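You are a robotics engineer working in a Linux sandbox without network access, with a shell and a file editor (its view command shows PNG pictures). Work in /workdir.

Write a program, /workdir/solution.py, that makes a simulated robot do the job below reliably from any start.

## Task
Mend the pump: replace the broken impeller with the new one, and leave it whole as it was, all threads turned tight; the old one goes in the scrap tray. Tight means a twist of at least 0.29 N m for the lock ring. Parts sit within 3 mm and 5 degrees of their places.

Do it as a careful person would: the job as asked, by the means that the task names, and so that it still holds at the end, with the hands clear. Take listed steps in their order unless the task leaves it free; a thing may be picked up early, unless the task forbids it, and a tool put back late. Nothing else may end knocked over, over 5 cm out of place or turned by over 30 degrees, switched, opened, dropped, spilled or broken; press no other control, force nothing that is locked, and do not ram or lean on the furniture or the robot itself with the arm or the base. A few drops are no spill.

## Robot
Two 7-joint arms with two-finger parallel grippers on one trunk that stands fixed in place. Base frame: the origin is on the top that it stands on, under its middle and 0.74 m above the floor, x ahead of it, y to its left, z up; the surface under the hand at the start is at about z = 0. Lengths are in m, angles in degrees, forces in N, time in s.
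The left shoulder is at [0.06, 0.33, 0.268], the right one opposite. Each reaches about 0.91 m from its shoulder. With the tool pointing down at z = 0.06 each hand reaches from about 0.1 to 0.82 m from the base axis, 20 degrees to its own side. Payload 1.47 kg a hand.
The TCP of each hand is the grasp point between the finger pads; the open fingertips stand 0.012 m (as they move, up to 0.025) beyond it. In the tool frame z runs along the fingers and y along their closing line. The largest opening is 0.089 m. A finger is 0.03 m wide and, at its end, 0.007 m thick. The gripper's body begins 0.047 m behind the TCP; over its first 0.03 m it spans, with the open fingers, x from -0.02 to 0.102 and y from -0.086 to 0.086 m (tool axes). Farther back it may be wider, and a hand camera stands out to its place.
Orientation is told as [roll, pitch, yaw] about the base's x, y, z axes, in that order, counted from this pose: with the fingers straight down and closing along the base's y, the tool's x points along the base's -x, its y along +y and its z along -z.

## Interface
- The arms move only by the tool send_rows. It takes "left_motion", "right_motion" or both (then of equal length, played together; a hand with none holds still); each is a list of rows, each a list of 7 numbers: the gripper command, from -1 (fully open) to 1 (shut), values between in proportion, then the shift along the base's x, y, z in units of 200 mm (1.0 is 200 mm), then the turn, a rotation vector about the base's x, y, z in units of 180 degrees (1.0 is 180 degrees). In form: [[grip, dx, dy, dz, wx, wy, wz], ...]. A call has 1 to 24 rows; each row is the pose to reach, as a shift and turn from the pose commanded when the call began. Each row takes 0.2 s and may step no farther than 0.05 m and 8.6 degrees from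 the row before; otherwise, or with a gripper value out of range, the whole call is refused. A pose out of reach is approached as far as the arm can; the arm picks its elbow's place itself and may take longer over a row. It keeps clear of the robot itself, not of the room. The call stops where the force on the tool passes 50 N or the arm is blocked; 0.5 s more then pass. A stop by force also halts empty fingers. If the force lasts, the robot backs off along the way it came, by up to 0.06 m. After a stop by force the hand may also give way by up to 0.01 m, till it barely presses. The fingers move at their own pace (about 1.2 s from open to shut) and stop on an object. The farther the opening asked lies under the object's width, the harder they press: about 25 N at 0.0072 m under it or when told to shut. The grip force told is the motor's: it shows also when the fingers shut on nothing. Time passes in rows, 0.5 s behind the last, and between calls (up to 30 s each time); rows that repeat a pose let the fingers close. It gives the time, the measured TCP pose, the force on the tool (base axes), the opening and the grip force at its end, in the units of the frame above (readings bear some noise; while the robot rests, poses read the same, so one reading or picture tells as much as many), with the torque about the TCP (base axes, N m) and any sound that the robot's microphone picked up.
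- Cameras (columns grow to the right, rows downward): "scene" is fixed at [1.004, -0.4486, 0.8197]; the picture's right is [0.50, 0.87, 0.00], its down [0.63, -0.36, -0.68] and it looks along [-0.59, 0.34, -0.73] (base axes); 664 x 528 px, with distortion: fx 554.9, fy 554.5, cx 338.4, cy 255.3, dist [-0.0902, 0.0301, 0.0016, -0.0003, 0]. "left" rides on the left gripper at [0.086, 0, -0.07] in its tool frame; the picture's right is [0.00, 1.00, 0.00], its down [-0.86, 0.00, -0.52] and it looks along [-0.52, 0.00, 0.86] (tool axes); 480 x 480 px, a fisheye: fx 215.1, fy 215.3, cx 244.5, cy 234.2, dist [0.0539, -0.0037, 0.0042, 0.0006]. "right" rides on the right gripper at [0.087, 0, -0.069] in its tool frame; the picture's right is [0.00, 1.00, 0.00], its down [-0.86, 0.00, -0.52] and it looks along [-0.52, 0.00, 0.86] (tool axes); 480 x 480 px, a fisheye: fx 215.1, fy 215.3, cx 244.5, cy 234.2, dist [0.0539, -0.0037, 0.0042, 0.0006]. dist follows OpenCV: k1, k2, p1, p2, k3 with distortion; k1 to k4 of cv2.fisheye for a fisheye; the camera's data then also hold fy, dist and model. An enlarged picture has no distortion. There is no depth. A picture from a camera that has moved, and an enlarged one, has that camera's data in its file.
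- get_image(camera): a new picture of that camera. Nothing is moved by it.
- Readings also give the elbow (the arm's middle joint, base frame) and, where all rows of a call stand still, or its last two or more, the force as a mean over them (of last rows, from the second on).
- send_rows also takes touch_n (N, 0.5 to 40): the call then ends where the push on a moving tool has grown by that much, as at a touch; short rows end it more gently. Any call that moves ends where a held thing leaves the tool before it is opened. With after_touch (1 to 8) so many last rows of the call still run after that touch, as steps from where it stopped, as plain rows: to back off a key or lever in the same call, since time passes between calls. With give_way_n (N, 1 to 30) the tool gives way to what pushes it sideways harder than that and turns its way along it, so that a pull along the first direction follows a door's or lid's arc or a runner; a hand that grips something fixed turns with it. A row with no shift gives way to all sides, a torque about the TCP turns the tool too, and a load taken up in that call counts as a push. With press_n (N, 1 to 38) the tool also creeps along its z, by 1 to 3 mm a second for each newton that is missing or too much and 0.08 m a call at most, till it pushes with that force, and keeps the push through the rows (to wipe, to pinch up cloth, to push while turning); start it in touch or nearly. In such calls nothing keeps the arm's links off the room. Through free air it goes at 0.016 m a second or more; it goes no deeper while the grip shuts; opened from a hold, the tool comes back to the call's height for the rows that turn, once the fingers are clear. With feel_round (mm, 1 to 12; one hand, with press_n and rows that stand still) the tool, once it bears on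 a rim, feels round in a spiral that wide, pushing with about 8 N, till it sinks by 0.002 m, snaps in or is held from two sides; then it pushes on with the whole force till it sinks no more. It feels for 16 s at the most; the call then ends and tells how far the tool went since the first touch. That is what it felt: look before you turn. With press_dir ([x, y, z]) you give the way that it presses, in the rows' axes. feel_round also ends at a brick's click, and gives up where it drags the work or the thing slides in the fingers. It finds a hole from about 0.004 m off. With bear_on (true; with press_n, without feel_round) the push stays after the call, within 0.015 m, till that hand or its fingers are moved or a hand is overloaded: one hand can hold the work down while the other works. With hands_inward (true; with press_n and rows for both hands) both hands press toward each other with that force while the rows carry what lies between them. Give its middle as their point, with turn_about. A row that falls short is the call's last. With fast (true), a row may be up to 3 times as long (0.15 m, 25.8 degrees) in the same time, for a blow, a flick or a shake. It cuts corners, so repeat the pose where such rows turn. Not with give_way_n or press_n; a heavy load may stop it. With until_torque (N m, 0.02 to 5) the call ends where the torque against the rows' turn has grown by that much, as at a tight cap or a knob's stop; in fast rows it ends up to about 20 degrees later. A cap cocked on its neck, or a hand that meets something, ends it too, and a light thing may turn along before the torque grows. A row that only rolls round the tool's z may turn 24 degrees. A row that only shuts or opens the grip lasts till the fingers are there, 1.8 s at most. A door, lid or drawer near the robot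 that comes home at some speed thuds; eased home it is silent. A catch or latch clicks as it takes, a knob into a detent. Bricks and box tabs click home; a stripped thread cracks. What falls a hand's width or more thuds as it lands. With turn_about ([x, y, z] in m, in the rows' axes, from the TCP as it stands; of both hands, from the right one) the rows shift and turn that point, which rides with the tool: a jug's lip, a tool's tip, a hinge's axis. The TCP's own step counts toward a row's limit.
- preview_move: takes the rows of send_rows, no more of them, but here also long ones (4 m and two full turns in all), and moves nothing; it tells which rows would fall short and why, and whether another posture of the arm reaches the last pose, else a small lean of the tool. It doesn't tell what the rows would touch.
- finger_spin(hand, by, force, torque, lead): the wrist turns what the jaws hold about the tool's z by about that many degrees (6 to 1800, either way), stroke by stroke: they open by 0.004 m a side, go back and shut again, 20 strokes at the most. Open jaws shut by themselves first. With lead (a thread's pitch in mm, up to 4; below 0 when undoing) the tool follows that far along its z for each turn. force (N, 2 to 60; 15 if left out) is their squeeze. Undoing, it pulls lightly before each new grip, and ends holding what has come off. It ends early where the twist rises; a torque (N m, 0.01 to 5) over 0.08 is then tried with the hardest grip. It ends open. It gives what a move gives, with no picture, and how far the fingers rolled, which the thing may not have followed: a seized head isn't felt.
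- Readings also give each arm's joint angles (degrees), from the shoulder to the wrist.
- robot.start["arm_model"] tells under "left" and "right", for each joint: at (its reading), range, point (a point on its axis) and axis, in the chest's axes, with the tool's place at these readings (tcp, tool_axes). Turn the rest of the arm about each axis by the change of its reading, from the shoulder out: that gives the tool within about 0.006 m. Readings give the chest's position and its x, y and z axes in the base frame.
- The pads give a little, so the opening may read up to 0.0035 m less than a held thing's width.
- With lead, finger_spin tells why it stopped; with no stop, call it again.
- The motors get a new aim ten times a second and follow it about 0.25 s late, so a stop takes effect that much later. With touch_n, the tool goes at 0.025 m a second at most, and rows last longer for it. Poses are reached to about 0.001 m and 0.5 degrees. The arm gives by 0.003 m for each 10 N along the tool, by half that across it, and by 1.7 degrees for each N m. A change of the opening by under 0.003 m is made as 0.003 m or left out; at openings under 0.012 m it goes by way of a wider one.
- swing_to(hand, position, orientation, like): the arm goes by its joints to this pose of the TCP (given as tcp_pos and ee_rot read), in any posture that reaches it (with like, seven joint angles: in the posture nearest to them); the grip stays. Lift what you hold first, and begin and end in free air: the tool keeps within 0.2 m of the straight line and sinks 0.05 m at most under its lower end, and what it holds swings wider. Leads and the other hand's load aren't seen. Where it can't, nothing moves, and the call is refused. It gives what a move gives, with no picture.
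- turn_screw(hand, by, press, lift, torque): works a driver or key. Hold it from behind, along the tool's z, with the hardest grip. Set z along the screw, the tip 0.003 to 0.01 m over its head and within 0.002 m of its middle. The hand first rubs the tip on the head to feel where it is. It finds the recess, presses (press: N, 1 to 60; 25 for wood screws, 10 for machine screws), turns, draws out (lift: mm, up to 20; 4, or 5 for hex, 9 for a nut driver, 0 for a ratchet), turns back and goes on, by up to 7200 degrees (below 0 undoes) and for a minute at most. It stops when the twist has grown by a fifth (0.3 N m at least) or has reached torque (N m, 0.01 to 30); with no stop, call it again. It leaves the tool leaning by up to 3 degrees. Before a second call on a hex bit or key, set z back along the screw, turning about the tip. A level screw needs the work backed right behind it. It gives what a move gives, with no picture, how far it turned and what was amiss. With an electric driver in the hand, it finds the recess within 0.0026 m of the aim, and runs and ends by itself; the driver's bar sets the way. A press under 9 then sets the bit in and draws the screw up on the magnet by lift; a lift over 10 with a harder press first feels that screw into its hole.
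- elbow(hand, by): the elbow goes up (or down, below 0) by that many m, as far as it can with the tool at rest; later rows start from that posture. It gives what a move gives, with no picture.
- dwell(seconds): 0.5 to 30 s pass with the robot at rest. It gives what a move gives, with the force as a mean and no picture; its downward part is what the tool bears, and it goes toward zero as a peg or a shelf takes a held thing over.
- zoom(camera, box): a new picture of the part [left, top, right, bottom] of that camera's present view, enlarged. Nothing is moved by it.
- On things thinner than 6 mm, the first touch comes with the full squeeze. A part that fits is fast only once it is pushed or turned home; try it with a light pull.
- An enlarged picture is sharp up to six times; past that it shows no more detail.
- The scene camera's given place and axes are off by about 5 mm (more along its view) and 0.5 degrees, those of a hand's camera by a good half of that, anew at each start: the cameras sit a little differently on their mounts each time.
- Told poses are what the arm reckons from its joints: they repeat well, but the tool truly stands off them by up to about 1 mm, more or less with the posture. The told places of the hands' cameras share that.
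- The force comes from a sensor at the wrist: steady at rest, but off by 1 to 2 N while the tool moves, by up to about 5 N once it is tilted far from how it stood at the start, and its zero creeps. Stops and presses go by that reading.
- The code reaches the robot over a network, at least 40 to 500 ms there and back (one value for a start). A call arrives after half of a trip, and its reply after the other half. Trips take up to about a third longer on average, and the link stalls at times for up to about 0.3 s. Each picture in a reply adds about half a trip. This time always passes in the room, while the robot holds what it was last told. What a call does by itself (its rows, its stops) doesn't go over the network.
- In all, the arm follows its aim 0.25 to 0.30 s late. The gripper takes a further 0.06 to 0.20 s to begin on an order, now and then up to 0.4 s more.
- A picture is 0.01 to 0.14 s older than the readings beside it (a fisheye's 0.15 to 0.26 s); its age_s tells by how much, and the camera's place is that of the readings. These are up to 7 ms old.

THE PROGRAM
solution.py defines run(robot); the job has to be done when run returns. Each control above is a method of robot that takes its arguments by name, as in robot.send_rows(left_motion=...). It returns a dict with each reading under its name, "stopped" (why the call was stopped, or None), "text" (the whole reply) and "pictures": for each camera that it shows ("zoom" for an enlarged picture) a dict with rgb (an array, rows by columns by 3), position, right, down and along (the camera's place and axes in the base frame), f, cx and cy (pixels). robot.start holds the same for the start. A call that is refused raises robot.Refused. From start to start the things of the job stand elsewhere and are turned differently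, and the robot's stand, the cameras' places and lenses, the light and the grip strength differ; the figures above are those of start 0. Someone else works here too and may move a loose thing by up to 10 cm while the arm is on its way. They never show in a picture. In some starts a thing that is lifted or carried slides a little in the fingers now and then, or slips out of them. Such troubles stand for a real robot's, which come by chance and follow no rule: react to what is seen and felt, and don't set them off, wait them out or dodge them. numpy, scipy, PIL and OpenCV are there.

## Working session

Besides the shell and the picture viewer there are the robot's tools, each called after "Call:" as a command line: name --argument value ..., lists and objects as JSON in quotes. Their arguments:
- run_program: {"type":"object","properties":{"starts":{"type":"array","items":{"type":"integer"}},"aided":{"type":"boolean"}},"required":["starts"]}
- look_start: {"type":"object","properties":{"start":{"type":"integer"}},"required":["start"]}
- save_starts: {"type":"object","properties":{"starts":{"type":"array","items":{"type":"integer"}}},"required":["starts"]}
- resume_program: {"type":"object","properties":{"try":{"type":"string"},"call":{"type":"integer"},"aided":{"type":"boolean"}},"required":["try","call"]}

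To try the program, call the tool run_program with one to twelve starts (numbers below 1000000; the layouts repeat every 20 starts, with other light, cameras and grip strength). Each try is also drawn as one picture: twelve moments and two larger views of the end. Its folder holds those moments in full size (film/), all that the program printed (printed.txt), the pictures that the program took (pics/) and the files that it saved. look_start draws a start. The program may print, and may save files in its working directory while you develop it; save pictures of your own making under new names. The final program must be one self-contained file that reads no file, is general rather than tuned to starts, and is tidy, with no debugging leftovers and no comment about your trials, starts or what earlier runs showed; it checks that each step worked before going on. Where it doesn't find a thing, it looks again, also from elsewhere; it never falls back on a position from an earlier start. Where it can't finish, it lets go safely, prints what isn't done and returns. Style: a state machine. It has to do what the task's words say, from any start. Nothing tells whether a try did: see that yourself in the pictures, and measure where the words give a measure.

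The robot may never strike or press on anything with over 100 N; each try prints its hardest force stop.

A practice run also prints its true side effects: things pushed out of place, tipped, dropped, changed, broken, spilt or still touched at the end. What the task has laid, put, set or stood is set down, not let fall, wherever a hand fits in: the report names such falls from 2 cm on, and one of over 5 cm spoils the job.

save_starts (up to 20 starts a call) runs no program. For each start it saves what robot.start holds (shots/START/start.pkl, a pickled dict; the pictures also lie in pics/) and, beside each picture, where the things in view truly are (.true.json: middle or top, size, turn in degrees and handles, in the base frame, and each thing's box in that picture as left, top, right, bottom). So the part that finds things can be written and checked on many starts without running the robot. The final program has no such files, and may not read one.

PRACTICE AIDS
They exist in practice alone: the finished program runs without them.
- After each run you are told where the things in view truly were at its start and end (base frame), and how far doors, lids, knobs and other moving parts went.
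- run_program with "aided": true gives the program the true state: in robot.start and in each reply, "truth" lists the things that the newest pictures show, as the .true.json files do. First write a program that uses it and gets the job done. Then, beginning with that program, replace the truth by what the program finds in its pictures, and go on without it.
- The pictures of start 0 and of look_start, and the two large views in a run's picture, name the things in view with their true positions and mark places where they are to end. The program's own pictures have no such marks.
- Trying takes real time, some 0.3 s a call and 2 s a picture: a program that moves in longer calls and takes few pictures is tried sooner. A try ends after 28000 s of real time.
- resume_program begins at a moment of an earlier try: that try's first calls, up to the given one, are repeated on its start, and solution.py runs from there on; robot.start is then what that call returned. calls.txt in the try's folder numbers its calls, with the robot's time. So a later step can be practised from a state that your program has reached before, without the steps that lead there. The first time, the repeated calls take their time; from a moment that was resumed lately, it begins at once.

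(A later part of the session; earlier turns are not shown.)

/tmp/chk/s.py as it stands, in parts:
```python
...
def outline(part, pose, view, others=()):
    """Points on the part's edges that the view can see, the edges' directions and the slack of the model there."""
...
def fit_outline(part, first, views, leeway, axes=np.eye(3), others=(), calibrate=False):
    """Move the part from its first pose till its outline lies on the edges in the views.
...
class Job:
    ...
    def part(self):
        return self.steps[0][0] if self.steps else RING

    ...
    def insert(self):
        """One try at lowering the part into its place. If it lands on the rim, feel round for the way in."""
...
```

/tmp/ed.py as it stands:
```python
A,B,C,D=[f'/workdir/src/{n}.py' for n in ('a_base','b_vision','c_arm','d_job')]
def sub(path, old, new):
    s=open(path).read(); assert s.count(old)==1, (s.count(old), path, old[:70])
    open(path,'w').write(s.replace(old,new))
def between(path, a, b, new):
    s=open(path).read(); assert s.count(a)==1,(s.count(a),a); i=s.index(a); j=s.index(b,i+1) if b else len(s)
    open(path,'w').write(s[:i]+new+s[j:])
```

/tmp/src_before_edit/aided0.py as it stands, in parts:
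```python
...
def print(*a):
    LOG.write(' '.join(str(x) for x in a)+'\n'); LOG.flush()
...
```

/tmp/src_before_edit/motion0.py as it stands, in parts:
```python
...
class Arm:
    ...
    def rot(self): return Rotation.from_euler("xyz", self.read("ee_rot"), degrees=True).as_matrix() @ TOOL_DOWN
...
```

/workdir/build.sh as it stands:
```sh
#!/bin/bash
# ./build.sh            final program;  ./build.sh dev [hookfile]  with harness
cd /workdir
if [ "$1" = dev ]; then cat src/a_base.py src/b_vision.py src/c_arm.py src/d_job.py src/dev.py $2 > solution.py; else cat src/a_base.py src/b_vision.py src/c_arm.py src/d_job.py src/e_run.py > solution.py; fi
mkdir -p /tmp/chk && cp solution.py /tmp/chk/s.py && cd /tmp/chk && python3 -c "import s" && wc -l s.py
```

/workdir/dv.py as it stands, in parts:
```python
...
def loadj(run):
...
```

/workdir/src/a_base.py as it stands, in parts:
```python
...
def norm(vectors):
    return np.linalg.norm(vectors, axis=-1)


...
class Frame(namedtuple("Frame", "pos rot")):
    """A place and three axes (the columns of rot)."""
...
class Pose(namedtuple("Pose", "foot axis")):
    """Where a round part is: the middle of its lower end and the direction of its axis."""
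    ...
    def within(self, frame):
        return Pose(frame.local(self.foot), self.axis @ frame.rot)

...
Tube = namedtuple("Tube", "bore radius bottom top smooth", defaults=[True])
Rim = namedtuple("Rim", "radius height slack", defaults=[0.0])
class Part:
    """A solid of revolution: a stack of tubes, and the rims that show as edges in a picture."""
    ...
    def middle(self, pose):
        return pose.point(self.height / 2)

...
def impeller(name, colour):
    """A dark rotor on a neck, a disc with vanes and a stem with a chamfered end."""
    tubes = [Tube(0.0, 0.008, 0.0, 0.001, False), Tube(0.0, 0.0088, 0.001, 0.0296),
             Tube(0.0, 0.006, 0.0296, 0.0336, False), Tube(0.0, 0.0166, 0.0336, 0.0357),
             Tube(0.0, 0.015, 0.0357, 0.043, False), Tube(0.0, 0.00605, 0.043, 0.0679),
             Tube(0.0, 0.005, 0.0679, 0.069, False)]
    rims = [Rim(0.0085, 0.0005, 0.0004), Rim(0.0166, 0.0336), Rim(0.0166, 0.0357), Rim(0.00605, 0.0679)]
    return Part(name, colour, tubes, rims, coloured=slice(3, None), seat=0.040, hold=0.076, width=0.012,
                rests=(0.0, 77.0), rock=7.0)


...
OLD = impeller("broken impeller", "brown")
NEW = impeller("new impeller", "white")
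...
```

View /workdir/runs/026_start18/film/09_349s.png

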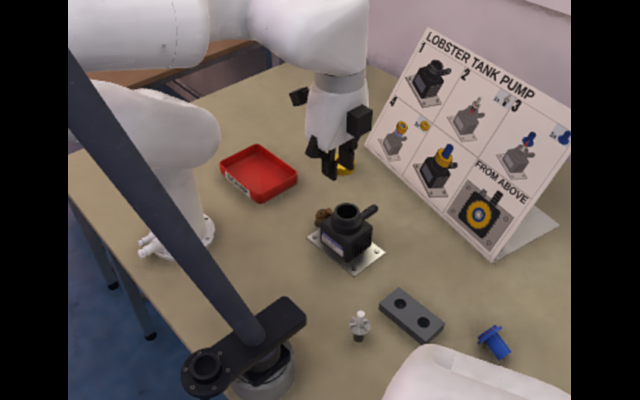

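```bash
cd /workdir && cat dv.py | head -50; grep -n -B14 -A12 "scrap:977" runs/026_start3/log.txt | cut -c1-330
```

```text
"""python3 dv.py run i j k : draw the logged fits"""
import sys; sys.path.insert(0,'/workdir')
from off import *
def loadj(run):
    D=pickle.load(open(f'/workdir/runs/{run}/data.pkl','rb'))
    for d in D:
        c=Cam(); c.error=d['error']; c.table=d['table']
        p=dict(d['pic']); p['rgb']=cv2.imdecode(p['rgb'],1)[...,::-1]
        d['view']=View(c,p,d['hand'] and (Frame(*d['hand'][0]),d['hand'][1]))
        d['part']=CLOSED if d['closed'] else PARTS[d['name']]
        d['solids']=[({p.name:p for p in (RING,COVER,OLD,NEW,HOUSING,CLOSED)}[n],Pose(*q)) for n,q in d['others']]
    return D
if __name__=='__main__':
    ims=[]; run=None
    for a in sys.argv[1:]:
        if 'start' in a: D=loadj(a); continue
        d=D[int(a)]; pose,sc=max(d['fits'],key=lambda f:f[1])
        im=draw(d['view'],[(d['part'],pose and Pose(*pose))],d['solids']); im=cv2.resize(im,(400,400),interpolation=cv2.INTER_AREA)
        cv2.putText(im,f"{a} {d['name']} {sc:.2f}",(5,18),0,.55,(0,0,255),2); ims.append(im)
    n=min(4,len(ims))
    while len(ims)%n: ims.append(ims[0]*0)
    cv2.imwrite('/workdir/view/a.png',np.vstack([np.hstack(ims[k:k+n]) for k in range(0,len(ims),n)]))
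127- 372.8 LIFT [4] left tcp [260.6 277.6  38. ] tw -84 gap 0.0115
128- 378.2 INSPECT [4] left tcp [259.9 277.4 189.9] tw -84 gap 0.0115 held [59.9  0.5 35.3] ang 72.3
129-    fit#43 broken impeller left n1 sc 0.52 mid [255.8 249.3 166.5] tilt 73.3 ERR [-19.2  99.3  91.5] ttilt 0 (0.2s)
130-    fit#43 broken impeller left n25 sc 0.71 mid [256.1 250.4 166.9] tilt 77.0 ERR [-18.9 100.4  91.9] ttilt 0 (0.4s)
131-    measure_grip True [60.9 -0.2 30.4] 77.1
132- 379.0 SCRAP [4] left tcp [259.9 277.4 189.7] tw -84 gap 0.0115 held [60.9 -0.2 30.4] ang 77.1
133-      preview: left hand would fall short: row 6 (row 6: joint 2, 7 at its end (1 is at the shoulder); short by 0.038 m and 0.0 degrees; another posture of
134-      preview: left hand would fall short: row 5, 6 (row 5: joint 2, 7 at its end (1 is at the shoulder); short by 0.002 m and 14.0 degrees; another postur
135-    easiest None False first 12.54 max 14.7
136-    easiest 1 (0.3, np.float64(8.74)) first 9.71 max 13.6
137-    fit#44 broken impeller left n1 sc 0.78 mid [266.1 397.9  63.5] tilt 77.5 ERR [ -8.9 247.9 -11.5] ttilt 0 (0.3s)
138-    fit#44 broken impeller left n25 sc 0.81 mid [265.7 397.4  62.7] tilt 77.3 ERR [ -9.3 247.4 -12.3] ttilt 0 (0.7s)
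139-    measure_grip True [61.2  1.  29.8] 77.3
140-      ! 393.3 [0.2467, 0.3772, 0.0783] [0.5, 0.4, -0.5] [-0.07, 0.07, 0.0] ["left hand out of reach, approached as far as the arm can: row 3 (row 3: the arm would meet the robot's body; short by 0.005 m and 0.0 degrees)"]
141:   EXC Blocked  ['scrap:977', 'lower_onto:1170', 'move:1103']
142- 393.3 BACK_OFF [4] left tcp [246.7 377.2  78.3] tw 34 gap 0.0115 held [61.2  1.  29.8] ang 77.3
143- 396.5 INSPECT [4] left tcp [246.5 377.2 190.2] tw 34 gap 0.0115 held [61.2  1.  29.8] ang 77.3
144-    fit#45 broken impeller left n1 sc 0.74 mid [265.6 397.9 168.4] tilt 77.4 ERR [ -9.4 247.9  93.4] ttilt 0 (0.1s)
145-    fit#45 broken impeller left n25 sc 0.79 mid [265.1 397.4 167.6] tilt 77.1 ERR [ -9.9 247.4  92.6] ttilt 0 (0.4s)
146-    measure_grip True [61.3  0.9 29.8] 77.3
147- 397.3 SCRAP [4] left tcp [246.4 377.2 189.9] tw 34 gap 0.0115 held [61.3  0.9 29.8] ang 77.3
148-    easiest 4 (0.6, np.float64(11.45)) first 15.21 max 15.2
149-    fit#46 broken impeller left n1 sc 0.82 mid [277.5 421.2  61.9] tilt 77.0 ERR [  2.5 271.2 -13.1] ttilt 0 (0.2s)
150-    measure_grip True [61.8  0.3 29.7] 77.2
151-      ! 413.0 [0.255, 0.4385, 0.0418] [0.6, 0.1, 0.6] [-0.07, 0.07, -0.01] ["stopped in row 7 (left hand): the force on the tool changed by as much as was asked; the commanded pose now lies on the row's line, as far along as th"]
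152- 413.0 LET_GO [4] left tcp [255.  438.5  41.8] tw -66 gap 0.0115 held [61.8  0.3 29.7] ang 77.2
153- 418.0 LOCATE [4] left tcp [254.9 438.3 189.8] tw -66 gap 0.0304
```

```bash
cd /workdir && grep -n -A16 "^ 41[45]\.[0-9] GRASP" runs/026_start14/log.txt | cut -c1-250; grep -n -A70 "^ 40[34]\.[0-9] GRASP" runs/026_start5/log.txt | cut -c1-200
```

```text
82: 415.3 GRASP [3] left tcp [132.7  54.8 330.3] tw 0 gap 0.0308
83-    easiest 0 (np.float64(0.0), np.float64(0.0)) first 0.0 max 59.6
84-    choose_grip left (0, 0)
85-    fit#25 new impeller left n1 sc 0.51 mid [133.2  54.   34.4] tilt 0.3 ERR [-0.8 -1.  -0.6] ttilt 0 (0.1s)
86- 426.6 BACK_OFF [3] left tcp [133.2  55.  103.9] tw -0 gap 0.0308
87- 430.9 LOCATE [3] left tcp [132.9  54.8 189.9] tw 0 gap 0.0308
88-    fit#26 new impeller left n1 sc 0.73 mid [133.   53.9  34.7] tilt 0.0 ERR [-1.  -1.1 -0.3] ttilt 0 (0.1s)
89- 432.3 GRASP [3] left tcp [132.9  54.7 189.8] tw 0 gap 0.0308
90-    easiest 2 (np.float64(0.1), np.float64(0.03)) first 0.0 max 59.1
91-    choose_grip left (-30, 0)
92-    fit#27 new impeller left n1 sc 0.61 mid [132.9  54.   34.5] tilt 0.1 ERR [-1.1 -1.  -0.5] ttilt 0 (0.1s)
93-    fit#28 new impeller left n1 sc 0.66 mid [133.3  54.6  33.7] tilt 0.6 ERR [-0.7 -0.4 -1.3] ttilt 0 (0.1s)
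94- 465.2 LIFT [3] left tcp [133.2  54.2  75.9] tw -30 gap 0.0122
95- 471.6 INSPECT [3] left tcp [133.1  54.5 190.6] tw -30 gap 0.0122 held [-0.   0.2 76.7] ang 0.6
96-    fit#29 new impeller left n1 sc 0.84 mid [132.5  54.8 148.4] tilt 0.6 ERR [-0.5 -0.2 -0.6] ttilt 1 (0.2s)
97-    measure_grip True [-0.   0.2 76.4] 0.2
98- 472.9 INSERT [3] left tcp [133.   54.5 190.3] tw -30 gap 0.0122 held [-0.   0.2 76.4] ang 0.2
118: 404.1 GRASP [4] left tcp [276.2 277.  330.4] tw 110 gap 0.0307
119-    easiest 1 (np.float64(2.5), np.float64(0.06)) first 10.28 max 10.3
120-    choose_grip left (0, 0)
121-    fit#31 broken impeller left n1 sc 0.00 none truth [0.273, 0.199, 0.016] 77 (0.1s)
122- 420.1 BACK_OFF [4] left tcp [363.4 -33.9  85.9] tw -9 gap 0.0307
123- 423.2 LOCATE [4] left tcp [363.5 -34.4 190.2] tw -9 gap 0.0307
124-    fit#32 broken impeller left n1 sc 0.00 none truth [0.273, 0.199, 0.016] 77 (0.1s)
125-    fit#32 broken impeller left n146 sc 0.00 none truth [0.273, 0.199, 0.016] 77 (1.3s)
126-    fit#33 broken impeller left n1 sc 0.00 none truth [0.273, 0.199, 0.016] 77 (0.2s)
127-    fit#33 broken impeller left n146 sc 0.00 none truth [0.273, 0.199, 0.016] 77 (1.6s)
128-    fit#34 broken impeller left n1 sc 0.00 none truth [0.273, 0.199, 0.016] 77 (0.0s)
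129-    fit#34 broken impeller left n146 sc 0.00 none truth [0.273, 0.199, 0.016] 77 (0.6s)
130-    fit#35 broken impeller left n1 sc 0.00 none truth [0.273, 0.199, 0.016] 77 (0.1s)
131-    fit#35 broken impeller left n146 sc 0.00 none truth [0.273, 0.199, 0.016] 77 (0.8s)
132-    fit#36 broken impeller left n1 sc 0.00 none truth [0.273, 0.199, 0.016] 77 (0.2s)
133-    fit#36 broken impeller left n146 sc 0.06 mid [429.1 106.2  15.4] tilt 75.3 ERR [156.1 -92.8  -0.6] ttilt 77 (1.3s)
134-    fit#37 broken impeller left n1 sc 0.00 none truth [0.273, 0.199, 0.016] 77 (0.2s)
135-    fit#37 broken impeller left n146 sc 0.04 mid [429.1 107.1  14.1] tilt 75.1 ERR [156.1 -91.9  -1.9] ttilt 77 (1.4s)
136-    fit#38 broken impeller left n1 sc 0.11 mid [400.1 -75.3  36.1] tilt 76.8 ERR [ 127.1 -274.3   20.1] ttilt 77 (0.2s)
137-    fit#38 broken impeller left n146 sc 0.20 mid [399.9 -51.3  44.8] tilt 55.4 ERR [ 126.9 -250.3   28.8] ttilt 77 (1.4s)
138-    fit#39 broken impeller left n1 sc 0.28 mid [283.2 189.8  34.2] tilt 0.6 ERR [10.2 -9.2 18.2] ttilt 77 (0.2s)
139-    fit#39 broken impeller left n294 sc 0.57 mid [274.3 199.6  14.1] tilt 76.1 ERR [ 1.3  0.6 -1.9] ttilt 77 (2.7s)
140-    fit#40 broken impeller left n1 sc 0.00 none truth [0.273, 0.199, 0.016] 77 (0.1s)
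141-    fit#40 broken impeller left n146 sc 0.01 mid [422.6  97.   26.1] tilt 53.8 ERR [ 149.6 -102.    10.1] ttilt 77 (1.3s)
142-    fit#41 broken impeller left n1 sc 0.01 mid [323.8 291.9  34.9] tilt 0.4 ERR [50.8 92.9 18.9] ttilt 77 (0.1s)
143-    fit#41 broken impeller left n146 sc 0.09 mid [331.7 307.4  15.8] tilt 76.9 ERR [ 58.7 108.4  -0.2] ttilt 77 (1.2s)
144- 456.3 GRASP [4] left tcp [376.7 -57.9 330. ] tw 110 gap 0.0307
145-    easiest 1 (np.float64(2.5), np.float64(1.06)) first 12.83 max 12.8
146-    choose_grip left (0, 0)
147-    fit#42 broken impeller left n1 sc 0.52 mid [273.4 199.6  16.7] tilt 77.3 ERR [0.4 0.6 0.7] ttilt 77 (0.2s)
148- 471.6 BACK_OFF [4] left tcp [268.1 172.6  65.7] tw 115 gap 0.0307
149- 475.1 LOCATE [4] left tcp [267.9 172.3 190.3] tw 115 gap 0.0307
150-    fit#43 broken impeller left n1 sc 0.34 mid [272.3 199.9  15.7] tilt 78.1 ERR [-0.7  0.9 -0.3] ttilt 77 (0.2s)
151-    fit#43 broken impeller left n146 sc 0.30 mid [262.7 194.9  55.6] tilt 13.1 ERR [-10.3  -4.1  39.6] ttilt 77 (1.4s)
152-    fit#44 broken impeller left n1 sc 0.36 mid [273.8 199.   16.6] tilt 77.5 ERR [ 0.8 -0.   0.6] ttilt 77 (0.1s)
153-    fit#44 broken impeller left n146 sc 0.51 mid [273.5 194.8  17.1] tilt 56.8 ERR [ 0.5 -4.2  1.1] ttilt 77 (1.4s)
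154-    fit#45 broken impeller left n1 sc 0.22 mid [275.7 193.3  33.8] tilt 2.5 ERR [ 2.7 -5.7 17.8] ttilt 77 (0.2s)
155-    fit#45 broken impeller left n146 sc 0.49 mid [273.6 194.6  17.2] tilt 56.4 ERR [ 0.6 -4.4  1.2] ttilt 77 (2.4s)
156-    fit#46 broken impeller left n1 sc 0.00 none truth [0.273, 0.199, 0.016] 77 (0.1s)
157-    fit#46 broken impeller left n146 sc 0.00 none truth [0.273, 0.199, 0.016] 77 (1.3s)
158-    fit#47 broken impeller left n1 sc 0.00 none truth [0.273, 0.199, 0.016] 77 (0.1s)
159-    fit#47 broken impeller left n146 sc 0.00 none truth [0.273, 0.199, 0.016] 77 (1.1s)
160-    fit#48 broken impeller left n1 sc 0.00 none truth [0.273, 0.199, 0.016] 77 (0.1s)
161-    fit#48 broken impeller left n146 sc 0.03 mid [245.5 299.9  24.5] tilt 54.4 ERR [-27.5 100.9   8.5] ttilt 77 (1.3s)
162-    fit#49 broken impeller left n1 sc 0.44 mid [273.4 200.6  16.5] tilt 78.2 ERR [0.4 1.6 0.5] ttilt 77 (0.1s)
163-    fit#49 broken impeller left n146 sc 0.40 mid [271.8 202.7  23.6] tilt 78.4 ERR [-1.2  3.7  7.6] ttilt 77 (1.3s)
164-    fit#50 broken impeller left n1 sc 0.25 mid [262.2 189.6  32.2] tilt 0.7 ERR [-10.8  -9.4  16.2] ttilt 77 (0.1s)
165-    fit#50 broken impeller left n146 sc 0.36 mid [271.4 200.   14.9] tilt 77.6 ERR [-1.6  1.  -1.1] ttilt 77 (1.4s)
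166-    fit#51 broken impeller left n1 sc 0.30 mid [262.4 189.9  34.3] tilt 0.6 ERR [-10.6  -9.1  18.3] ttilt 77 (0.1s)
167-    fit#51 broken impeller left n146 sc 0.34 mid [272.1 202.6  24.3] tilt 77.5 ERR [-0.9  3.6  8.3] ttilt 77 (1.4s)
168-    fit#52 broken impeller left n1 sc 0.28 mid [377.  -38.5  34.9] tilt 2.2 ERR [ 104.  -237.5   18.9] ttilt 77 (0.1s)
169-    fit#52 broken impeller left n146 sc 0.40 mid [375.6 -45.7  53.1] tilt 36.0 ERR [ 102.6 -244.7   37.1] ttilt 77 (1.3s)
170-    fit#53 broken impeller left n1 sc 0.28 mid [377.  -38.6  34.9] tilt 1.9 ERR [ 104.  -237.6   18.9] ttilt 77 (0.2s)
171-    fit#53 broken impeller left n146 sc 0.42 mid [375.7 -46.4  52.2] tilt 35.8 ERR [ 102.7 -245.4   36.2] ttilt 77 (1.2s)
172-    fit#54 broken impeller left n1 sc 0.60 mid [272.9 200.3  11.7] tilt 77.6 ERR [-0.1  1.3 -4.3] ttilt 77 (0.1s)
173-    fit#54 broken impeller left n294 sc 0.49 mid [274.2 189.9  26.1] tilt 59.7 ERR [ 1.2 -9.1 10.1] ttilt 77 (2.8s)
174-    fit#55 broken impeller left n1 sc 0.30 mid [276.8 179.4  39.4] tilt 2.6 ERR [  3.8 -19.6  23.4] ttilt 77 (0.1s)
175-    fit#55 broken impeller left n294 sc 0.50 mid [274.3 189.4  26.9] tilt 59.0 ERR [ 1.3 -9.6 10.9] ttilt 77 (2.6s)
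176-    fit#56 broken impeller left n1 sc 0.00 none truth [0.273, 0.199, 0.016] 77 (0.1s)
177-    fit#56 broken impeller left n146 sc 0.00 none truth [0.273, 0.199, 0.016] 77 (1.0s)
178-    fit#57 broken impeller left n1 sc 0.00 none truth [0.273, 0.199, 0.016] 77 (0.1s)
179-    fit#57 broken impeller left n146 sc 0.04 mid [297.4 302.8  17.4] tilt 77.6 ERR [ 24.4 103.8   1.4] ttilt 77 (1.3s)
180-    fit#58 broken impeller left n1 sc 0.00 none truth [0.273, 0.199, 0.016] 77 (0.1s)
181-    fit#58 broken impeller left n146 sc 0.07 mid [321.  389.6  32.4] tilt 39.3 ERR [ 48.  190.6  16.4] ttilt 77 (1.2s)
182- 533.0 GRASP [4] left tcp [276.2 101.5 329.4] tw 0 gap 0.0307
183-    easiest 4 (np.float64(4.0), np.float64(1.8)) first 13.22 max 13.2
184-    choose_grip left (180, -22)
185-    fit#59 broken impeller left n1 sc 0.80 mid [273.  200.3  15.1] tilt 77.6 ERR [-0.   1.3 -0.9] ttilt 77 (0.1s)
186-    fit#60 broken impeller left n1 sc 0.69 mid [273.2 200.3  14.9] tilt 77.5 ERR [ 0.2  1.3 -1.1] ttilt 77 (0.1s)
187- 565.9 LIFT [4] left tcp [270.4 178.8  36.3] tw -61 gap 0.0118
188- 571.6 INSPECT [4] left tcp [270.5 179.1 190.2] tw -61 gap 0.0115 held [-62.2  -0.3   5.9] ang -99.6
```

```bash
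cd /workdir && cat off.py | head -40; ./build.sh && python3 dv.py 026_start5 30 39 43 44 49 54 026_start14 25 27
```

```text
import sys,pickle,numpy as np,cv2,types
M=types.ModuleType('M'); exec(''.join(open(f'/workdir/src/{n}.py').read() for n in ('a_base','b_vision')),M.__dict__); globals().update({k:v for k,v in M.__dict__.items() if not k.startswith('__')})
from mont import mont
np.set_printoptions(precision=2,suppress=True,linewidth=170)
PARTS={'lock ring':RING,'pump cover':COVER,'broken impeller':OLD,'new impeller':NEW}
class Cam: pass
def load(run):
    D=pickle.load(open(f'/workdir/runs/{run}/data.pkl','rb')); cams={}
    for d in D:
        if d['cam'] not in cams: c=cams[d['cam']]=Cam(); c.error=np.zeros(6); c.table=d['table']
        p=dict(d['pic']); p['rgb']=cv2.imdecode(p['rgb'],1)
        d['view']=View(cams[d['cam']],p,d['hand'] and (Frame(*d['hand'][0]),d['hand'][1]))
    return D
def draw(view,solids,others=(),s=1):
    im=(255*(view.picture['rgb'][...,::-1]/255.)**.7).astype(np.uint8).copy()
    for x in solids:
        if x[1] is None: continue
        P,A,_=outline(*x,view,[*others,*(y for y in solids if y is not x)])
        if len(P)<1: continue
        o,c,_=edge_offsets(view,P,A,.0008)
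        for u,oo,cc in zip(view.project(P),o,c): cv2.circle(im,tuple((u*8).round().astype(int)),10,(0,255,0) if cc>.5 and abs(oo)<1.2 else (0,0,255) if cc>.5 else (255,0,255),-1,cv2.LINE_AA,3)
    return im
def calib(D):
    V=[d['view'] for d in D if d['tag']=='cal']; c=D[0]['pump']
    return V,calibrate(V,Pose(at(c+[.004,-.003,0],.079),UP))
1438 s.py
```

View /workdir/view/a.png

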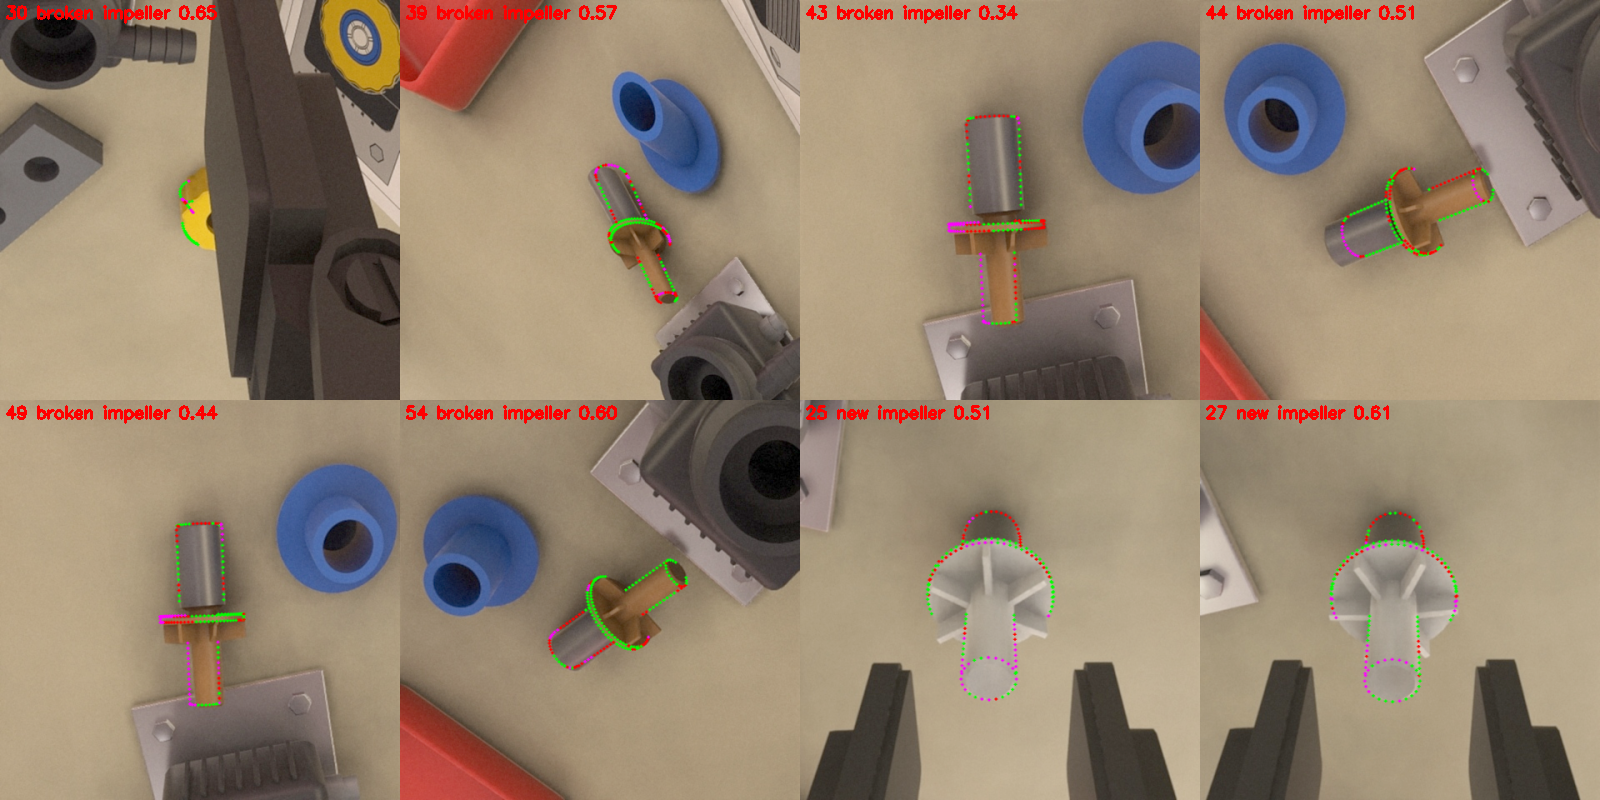

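```bash
cd /workdir && cat > /tmp/t8.py <<'EOF'
import sys; sys.path.insert(0,'/workdir')
from dv import *
import glob,os
items=[]
for run in ['026_start0','026_start1','026_start3','026_start5','026_start14','026_start18','024_start12','024_start13','022_start9','024_start3','024_start11','022_start10','021_start7']:
    for i,d in enumerate(loadj(run)):
        if d['part'] in (OLD,NEW) and d['truth']:
            ok=[(Pose(*p),s) for p,s in d['fits'] if p is not None and s>.25 and norm(OLD.middle(Pose(*p))-d['truth']['centre'])<.005 and abs(Pose(*p).tilt-d['truth']['tilt'])<5]
            if ok: pose,sc=max(ok,key=lambda f:f[1]); items.append((run,i,d,pose,sc))
S={(p.name,ly):[x for x in items if x[2]['part'] is p and (x[3].tilt>60)==ly][::1 if ly else 3] for p in (OLD,NEW) for ly in (True,False)}
print({k:len(v) for k,v in S.items()})
BASE=dict(rr=.0088,rt=.0296,rd=.0166,d0=.0336,d1=.0357,rv=.015,rs=.00605,top=3,bot=1,neck=0,sl=0.,ds=0.,ht=.0679)
def mk(rr,rt,rd,d0,d1,rv,rs,top,bot,neck,sl,ds,ht):
    tubes=[Tube(0,.008,0,.001,False),Tube(0,rr,.001,rt),Tube(0,.006,rt,d0,False),Tube(0,rd,d0,d1),Tube(0,rv,d1,.043,False),Tube(0,rs,.043,ht),Tube(0,.005,ht,.069,False)]
    rims=[Rim(rd,d0,ds),Rim(rd,d1,ds)]+[[Rim(rs,ht),Rim(.00505,.069)],[Rim(.0055,.0685,.0004)],[Rim(.00505,.069)],[Rim(rs,ht,sl)]][top]+[[Rim(rr,.001)],[Rim(rr-.0003,.0005,.0004)],[Rim(rr,.001),Rim(.008,0)]][bot]+[Rim(rr,rt)]*neck
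    return Part('i','white',tubes,rims)
def ev(**k):
    p=mk(**{**BASE,**k}); out=[]
    for key,X in S.items():
        F=[fit_outline(p,pose,[d['view']],[.01,.01,.005,4,4,4],others=d['solids']) for _,_,d,pose,_ in X]
        s=[f.score for f in F]; out+=['%.2f %.2f %.2f t%.2f z%+.1f |'%(np.mean(s),np.percentile(s,10),min(s),np.mean([abs(f.pose.tilt-x[2]['truth']['tilt']) for f,x in zip(F,X)]),1000*np.mean([p.middle(f.pose)[2]-x[2]['truth']['centre'][2] for f,x in zip(F,X)]))]
    print(' '.join(out),k,flush=True)
exec(sys.argv[1])
EOF
time python3 /tmp/t8.py "ev(); ev(rs=.0058); ev(rs=.0059); ev(rr=.0086); ev(rr=.009);ev(rd=.0164); ev(rd=.0168); ev(sl=.0002); ev(ds=.0002); ev(d0=.0338); ev(d1=.0355); ev(ht=.0682); ev(rv=.0166)"
```

```text
{('broken impeller', True): 18, ('broken impeller', False): 18, ('new impeller', True): 23, ('new impeller', False): 33}
0.80 0.68 0.36 t0.56 z-1.5 | 0.83 0.70 0.67 t0.44 z-1.1 | 0.86 0.81 0.78 t0.36 z-0.9 | 0.81 0.66 0.60 t0.52 z-0.8 | {}
0.77 0.62 0.35 t0.50 z-1.1 | 0.78 0.69 0.67 t0.45 z+0.3 | 0.83 0.77 0.73 t0.31 z-0.4 | 0.77 0.62 0.57 t1.04 z+0.6 | {'rs': 0.0058}
0.80 0.69 0.35 t0.48 z-1.3 | 0.81 0.69 0.68 t0.38 z-0.3 | 0.85 0.80 0.76 t0.31 z-0.5 | 0.80 0.65 0.59 t0.73 z+0.0 | {'rs': 0.0059}
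0.81 0.65 0.33 t0.67 z-1.7 | 0.82 0.70 0.66 t0.52 z-1.2 | 0.85 0.80 0.69 t0.43 z-0.7 | 0.81 0.66 0.61 t0.55 z-0.8 | {'rr': 0.0086}
0.81 0.69 0.36 t0.44 z-1.6 | 0.84 0.76 0.67 t0.38 z-1.0 | 0.83 0.78 0.73 t0.35 z-0.9 | 0.81 0.68 0.62 t0.45 z-0.7 | {'rr': 0.009}
0.81 0.68 0.35 t0.51 z-0.8 | 0.82 0.68 0.62 t0.44 z+0.4 | 0.85 0.81 0.78 t0.43 z-0.2 | 0.80 0.64 0.59 t0.54 z+0.6 | {'rd': 0.0164}
0.80 0.70 0.34 t0.61 z-2.1 | 0.81 0.69 0.64 t0.56 z-2.1 | 0.85 0.81 0.76 t0.35 z-1.6 | 0.80 0.66 0.61 t0.47 z-2.1 | {'rd': 0.0168}
0.84 0.72 0.36 t0.67 z-1.6 | 0.84 0.73 0.68 t0.48 z-1.1 | 0.87 0.83 0.82 t0.40 z-1.0 | 0.83 0.69 0.66 t0.58 z-0.8 | {'sl': 0.0002}
0.81 0.66 0.37 t0.60 z-1.4 | 0.89 0.80 0.78 t0.47 z-1.1 | 0.88 0.85 0.84 t0.45 z-0.8 | 0.83 0.71 0.66 t0.47 z-0.7 | {'ds': 0.0002}
0.78 0.65 0.35 t0.56 z-1.2 | 0.83 0.69 0.67 t0.44 z-1.0 | 0.85 0.81 0.74 t0.38 z-0.7 | 0.80 0.64 0.60 t0.52 z-0.7 | {'d0': 0.0338}
0.78 0.65 0.34 t0.63 z-1.6 | 0.83 0.69 0.67 t0.48 z-1.1 | 0.85 0.79 0.75 t0.49 z-0.7 | 0.80 0.64 0.60 t0.55 z-0.7 | {'d1': 0.0355}
0.81 0.68 0.36 t0.60 z-2.2 | 0.83 0.70 0.69 t0.44 z-1.4 | 0.86 0.82 0.80 t0.46 z-1.2 | 0.81 0.65 0.61 t0.53 z-1.1 | {'ht': 0.0682}
0.81 0.68 0.35 t0.59 z-1.6 | 0.83 0.70 0.67 t0.63 z-1.1 | 0.86 0.81 0.79 t0.38 z-0.9 | 0.81 0.66 0.55 t0.52 z-1.1 | {'rv': 0.0166}
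real	0m42.189s
user	0m41.897s
sys	0m0.374s
```

```bash
cd /workdir && cat > /tmp/t9.py <<'EOF'
import sys; sys.path.insert(0,'/workdir')
from dv import *
import glob,os
def mk(rr=.0089,sl=.0002,ds=.0002,rs=.00605,rd=.0166):
    tubes=[Tube(0,.008,0,.001,False),Tube(0,rr,.001,.0296),Tube(0,.006,.0296,.0336,False),Tube(0,rd,.0336,.0357),Tube(0,.015,.0357,.043,False),Tube(0,rs,.043,.0679),Tube(0,.005,.0679,.069,False)]
    return Part('i','white',tubes,[Rim(rr-.0003,.0005,.0004),Rim(rd,.0336,ds),Rim(rd,.0357,ds),Rim(rs,.0679,sl)])
old=Part('i','white',[Tube(0.0, 0.008, 0.0, 0.001, False), Tube(0.0, 0.00905, 0.001, 0.0336),
             Tube(0.0, 0.0166, 0.0336, 0.0357), Tube(0.0, 0.013, 0.0357, 0.043, False),
             Tube(0.0, 0.00605, 0.043, 0.0679), Tube(0.0, 0.005, 0.0679, 0.069, False)],[Rim(0.00905, 0.001), Rim(0.0166, 0.0336), Rim(0.0166, 0.0357), Rim(0.00605, 0.0679), Rim(0.00505, 0.069)])
X=[]
for run in sorted(os.listdir('runs')):
    if run[:3] not in('021','022','024'): continue
    for i,d in enumerate(loadj(run)):
        if d['part'] is NEW and d['truth'] and d['hand'] and d['hand'][1]<.02:
            p,s=max(d['fits'],key=lambda f:f[1])
            if p is not None and s>.6 and Pose(*p).tilt<8: X.append((d,Pose(*p)))
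print(len(X))
for name,m in [('old',old),('new',mk()),('rr9',mk(rr=.009)),('noslack',mk(sl=0,ds=0)),('rr905',mk(rr=.00905)),('rr88',mk(rr=.0088))]:
    R=[]
    for d,p in X:
        tool=Frame(*d['hand'][0])
        f=fit_outline(m,p,[d['view']],[0.001, 0.005, 0.005, 3.0, 1.0, 1.0],tool.rot[:, [1, 2, 0]],d['solids'])
        h=f.pose.within(tool); h0=p.within(tool)
        R.append([*(h.foot*1000),*((h.foot-h0.foot)*1000),math.degrees(h.axis[0]),f.score,*((m.middle(f.pose)-d['truth']['centre'])@tool.rot*1000)])
    R=np.array(R); print(name,'\n med',np.median(R,0),'\n mad',1.48*np.median(abs(R-np.median(R,0)),0))
EOF
time python3 /tmp/t9.py
```

```text
46
old 
 med [-0.27 -0.07 76.25 -0.   -0.    0.   -0.23  0.88 -0.33 -0.16  0.32] 
 mad [0.57 0.76 0.42 0.01 0.01 0.01 0.32 0.06 0.68 1.17 0.42]
new 
 med [ 0.04 -0.11 76.34  0.31  0.    0.01 -0.63  0.91 -0.3  -0.2   0.33] 
 mad [0.45 0.67 0.55 0.17 0.05 0.12 0.31 0.03 0.66 1.21 0.46]
rr9 
 med [-0.03 -0.08 76.23  0.22 -0.   -0.07 -0.47  0.92 -0.36 -0.18  0.25] 
 mad [0.51 0.76 0.54 0.18 0.03 0.2  0.33 0.04 0.62 1.19 0.47]
noslack 
 med [-0.04 -0.08 76.22  0.19 -0.   -0.01 -0.5   0.87 -0.33 -0.19  0.33] 
 mad [0.5  0.64 0.44 0.06 0.11 0.09 0.28 0.06 0.72 1.21 0.48]
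rr905 
 med [-0.07 -0.07 76.2   0.18  0.   -0.11 -0.39  0.92 -0.35 -0.17  0.25] 
 mad [0.51 0.79 0.52 0.16 0.03 0.2  0.33 0.04 0.64 1.17 0.45]
rr88 
 med [ 0.12 -0.11 76.33  0.38  0.01  0.05 -0.79  0.88 -0.33 -0.21  0.31] 
 mad [0.48 0.68 0.48 0.1  0.07 0.15 0.3  0.05 0.71 1.22 0.43]
real	0m11.290s
user	0m11.238s
sys	0m0.174s
```

```bash
cd /workdir && cat > /tmp/p1.py <<'EOF'
import sys; sys.path.insert(0,'/tmp')
from ed import *
sub(A,'Tube(0.0, 0.0088, 0.001, 0.0296)','Tube(0.0, 0.009, 0.001, 0.0296)')
sub(A,'''    rims = [Rim(0.0085, 0.0005, 0.0004), Rim(0.0166, 0.0336), Rim(0.0166, 0.0357), Rim(0.00605, 0.0679)]
''','''    rims = [Rim(0.0087, 0.0005, 0.0004), Rim(0.0166, 0.0336, 0.0002), Rim(0.0166, 0.0357, 0.0002),
            Rim(0.00605, 0.0679, 0.0002)]
''')
EOF
python3 /tmp/p1.py; cat > /tmp/t10.py <<'EOF'
import sys; sys.path.insert(0,'/workdir')
from dv import *
import glob,os,collections
G=collections.defaultdict(list); W=[]
for run in sorted(os.listdir('runs')):
    if run[:3] not in('021','022','024','026'): continue
    for i,d in enumerate(loadj(run)):
        if not d['truth'] or d['closed']: continue
        for p,s in d['fits']:
            if p is None or s<.5: continue
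            p=Pose(*p); part=d['part']
            n=len(outline(part,p,d['view'],d['solids'])[0]); n0=len(outline(part,p,types.SimpleNamespace(eye=d['view'].eye,shows=lambda x,margin=0:np.ones(len(x),bool),behind_fingers=lambda x:np.zeros(len(x),bool)),[])[0])
            ok=norm(part.middle(p)-d['truth']['centre'])<.006 and abs(p.tilt-d['truth']['tilt'])<6
            held=bool(d['hand']) and d['hand'][1]<part.width+.004
            if ok: G[part.name,held].append((n,n/n0,run,i))
            elif n/n0<.6: W.append((run,i,part.name,round(s,2),n,round(n/n0,2),held,(part.middle(p)*1000).round(),round(p.tilt),d['truth']['centre'],d['truth']['tilt']))
for k,v in G.items():
    v.sort(key=lambda x:x[1]); print(k,len(v),[(a,round(b,2),r,i) for a,b,r,i in v[:4]],'median',np.median([x[1] for x in v]).round(2))
for w in W: print(w)
EOF
time python3 /tmp/t10.py
```

```text
('lock ring', False) 319 [(198, 0.67, '024_start11', 44), (198, 0.67, '026_start0', 114), (197, 0.67, '026_start1', 109), (198, 0.67, '024_start11', 46)] median 0.72
('lock ring', True) 146 [(162, 0.86, '026_start1', 96), (258, 0.87, '021_start7', 42), (258, 0.87, '022_start10', 11), (258, 0.87, '022_start10', 37)] median 0.93
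('cover', False) 184 [(81, 0.34, '026_start5', 16), (170, 0.76, '026_start1', 55), (217, 0.93, '024_start18', 32), (268, 0.93, '026_start1', 59)] median 1.0
('cover', True) 120 [(74, 0.27, '026_start1', 56), (110, 0.47, '024_start18', 34), (111, 0.47, '024_start18', 35), (123, 0.52, '024_start18', 33)] median 0.6
('broken impeller', False) 79 [(48, 0.32, '024_start18', 20), (71, 0.39, '026_start18', 37), (62, 0.43, '026_start18', 34), (61, 0.43, '026_start18', 33)] median 0.96
('broken impeller', True) 69 [(26, 0.17, '026_start5', 61), (36, 0.26, '026_start1', 25), (36, 0.26, '026_start1', 25), (42, 0.27, '026_start5', 62)] median 0.67
('new impeller', False) 150 [(66, 0.45, '024_start11', 27), (66, 0.45, '026_start5', 100), (67, 0.46, '021_start7', 26), (67, 0.46, '024_start18', 29)] median 1.0
('new impeller', True) 78 [(38, 0.28, '024_start12', 25), (38, 0.28, '024_start12', 26), (39, 0.28, '024_start12', 25), (39, 0.28, '024_start12', 26)] median 0.65
('026_start0', 14, 'cover', 0.94, 142, 0.6, True, array([550., -74., 165.]), 0, [0.55, -0.075, 0.108], 0)
('026_start0', 15, 'cover', 0.96, 140, 0.59, True, array([ 390., -221.,   53.]), 0, [0.55, -0.075, 0.108], 0)
('026_start0', 28, 'new impeller', 0.92, 86, 0.57, True, array([ 672., -264.,  148.]), 1, [0.673, -0.264, 0.035], 0)
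('026_start0', 47, 'new impeller', 0.87, 88, 0.58, True, array([429., -10., 148.]), 1, [0.673, -0.264, 0.035], 0)
('026_start0', 48, 'new impeller', 0.9, 86, 0.57, True, array([550., -76., 138.]), 1, [0.673, -0.264, 0.035], 0)
('026_start0', 49, 'new impeller', 0.74, 66, 0.46, False, array([550., -75.,  74.]), 0, [0.673, -0.264, 0.035], 0)
('026_start0', 57, 'cover', 0.98, 140, 0.59, True, array([ 407., -157.,  167.]), 0, [0.55, -0.075, 0.108], 0)
('026_start0', 60, 'cover', 0.94, 175, 0.6, False, array([ 460., -305.,   19.]), 106, [0.55, -0.075, 0.108], 0)
('026_start0', 88, 'cover', 0.95, 137, 0.58, True, array([ 559., -320.,  167.]), 0, [0.55, -0.075, 0.108], 0)
('026_start0', 89, 'cover', 0.98, 140, 0.59, True, array([550., -75., 144.]), 0, [0.55, -0.075, 0.108], 0)
('026_start1', 56, 'cover', 0.72, 39, 0.18, True, array([444., 397., 187.]), 111, [0.445, 0.393, 0.177], 105)
('026_start18', 27, 'broken impeller', 0.97, 32, 0.22, False, array([275., 149.,  44.]), 52, [0.274, 0.159, 0.034], 29)
('026_start18', 30, 'broken impeller', 1.0, 26, 0.16, False, array([273., 160.,  33.]), 37, [0.274, 0.159, 0.034], 29)
('026_start3', 40, 'broken impeller', 0.81, 63, 0.34, False, array([256., 252.,  13.]), 73, [0.275, 0.15, 0.075], 0)
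('026_start3', 58, 'new impeller', 0.94, 90, 0.59, True, array([276., 150., 137.]), 0, [0.34, 0.059, 0.035], 0)
('026_start3', 59, 'new impeller', 0.78, 74, 0.51, False, array([276., 150.,  75.]), 0, [0.34, 0.059, 0.035], 0)
('026_start3', 63, 'cover', 0.97, 137, 0.57, True, array([333., -62., 167.]), 0, [0.275, 0.15, 0.108], 0)
('026_start3', 69, 'cover', 0.95, 133, 0.56, True, array([ 417., -175.,  166.]), 0, [0.275, 0.15, 0.108], 0)
('026_start3', 70, 'cover', 0.97, 135, 0.56, True, array([276., 150., 144.]), 0, [0.275, 0.15, 0.108], 0)
('026_start5', 30, 'broken impeller', 0.65, 42, 0.27, False, array([377., -58.,  34.]), 77, [0.273, 0.199, 0.016], 77)
real	0m9.600s
user	0m9.507s
sys	0m0.284s
```

```bash
cd /workdir && awk '/^ 90[89]\.[0-9] GRASP/,/^1035\.[0-9] GRASP/' runs/026_start0/log.txt | cut -c1-260 | head -70
```

```text
 909.2 GRASP [2] right tcp [ 410.2 -261.2  189.9] tw -0 gap 0.0428
    easiest 1 (np.float64(2.5), np.float64(0.0)) first 2.73 max 2.7
    choose_grip right (0, 0)
    fit#71 cover right n1 sc 0.94 mid [ 419.9 -259.9   18.3] tilt 106.0 ERR [-130.1 -184.9  -89.7] ttilt 0 (0.1s)
    fit#72 cover right n1 sc 0.91 mid [ 420.  -259.9   18.5] tilt 105.9 ERR [-130.  -184.9  -89.5] ttilt 0 (0.2s)
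 939.0 LIFT [2] right tcp [ 410.5 -261.8   31.5] tw -1 gap 0.0241
 945.5 INSPECT [2] right tcp [ 410.5 -262.2  190.5] tw -1 gap 0.0176 held [31.8 -0.2  6.7] ang 106.0
    fit#73 cover right n1 sc 0.92 mid [ 418.3 -260.6  156.5] tilt 105.9 ERR [-131.7 -185.6   48.5] ttilt 0 (0.1s)
    measure_grip True [30.2 -0.1 27.2] 106.0
 946.7 SET_DOWN [2] right tcp [ 410.4 -262.2  190.1] tw -1 gap 0.0176 held [30.2 -0.1 27.2] ang 106.0
    easiest 0 (0.0, np.float64(0.0)) first 0.0 max 0.3
    fit#74 cover right n1 sc 0.93 mid [429.9  -9.7  48.2] tilt 106.4 ERR [-120.1   65.3  -59.8] ttilt 0 (0.2s)
    measure_grip True [30.4 -0.5 27.5] 106.0
      ! 963.2 [0.4243, -0.0153, 0.0527] [0.2, -0.6, 0.6] [0.06, 0.08, 0.01] ["stopped in row 6 (right hand): the force on the tool changed by as much as was asked; the commanded pose now lies on the row's line, as far along as t"]
 963.2 LET_GO [2] right tcp [424.3 -15.3  52.7] tw -0 gap 0.0176 held [30.4 -0.5 27.5] ang 106.0
 969.0 LOCATE [2] right tcp [424.1 -15.7 190. ] tw -0 gap 0.0432
    fit#75 cover right n1 sc 0.95 mid [433.7 -13.2  18.7] tilt 106.0 ERR [-116.3   61.8  -89.3] ttilt 0 (0.1s)
 970.1 GRASP [2] right tcp [424.  -15.7 189.7] tw -0 gap 0.0432
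    easiest 1 (np.float64(2.5), np.float64(0.0)) first 11.25 max 11.3
    choose_grip right (0, 0)
    fit#76 cover right n1 sc 0.93 mid [434.1 -13.1  18.4] tilt 106.0 ERR [-115.9   61.9  -89.6] ttilt 0 (0.1s)
    fit#77 cover right n1 sc 0.92 mid [434.1 -13.3  18.4] tilt 105.9 ERR [-115.9   61.7  -89.6] ttilt 0 (0.2s)
1002.4 LIFT [2] right tcp [426.6 -18.8  31.6] tw -4 gap 0.0241
1008.8 INSPECT [2] right tcp [425.9 -18.9 190.1] tw -4 gap 0.0241 held [31.4  0.   7. ] ang 105.6
    fit#78 cover right n1 sc 0.94 mid [433.2 -12.7 176.5] tilt 105.9 ERR [-116.8   62.3   68.5] ttilt 0 (0.2s)
    measure_grip True [31.8 -0.4  7.1] 105.7
1009.9 SET_DOWN [2] right tcp [425.8 -18.9 189.8] tw -4 gap 0.0241 held [31.8 -0.4  7.1] ang 105.7
    easiest 0 (0.0, np.float64(0.0)) first 0.0 max 2.1
    fit#79 cover right n1 sc 0.92 mid [ 459.4 -300.5   48.3] tilt 106.0 ERR [ -90.6 -225.5  -59.7] ttilt 0 (0.2s)
    measure_grip True [31.6  0.2  7.3] 105.2
      ! 1028.3 [0.4503, -0.3011, 0.0315] [0.1, -0.4, 0.0] [0.09, 0.05, 0.01] ["stopped in row 6 (right hand): the force on the tool changed by as much as was asked; the commanded pose now lies on the row's line, as far along as t"]
1028.3 LET_GO [2] right tcp [ 450.3 -301.1   31.5] tw 0 gap 0.0238 held [31.6  0.2  7.3] ang 105.2
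1034.1 LOCATE [2] right tcp [ 450.  -301.3  190.2] tw 0 gap 0.0428
    fit#80 cover right n1 sc 0.94 mid [ 459.6 -299.4   18.4] tilt 106.1 ERR [ -90.4 -224.4  -89.6] ttilt 0 (0.2s)
1035.2 GRASP [2] right tcp [ 450.  -301.3  189.9] tw 0 gap 0.0428
```

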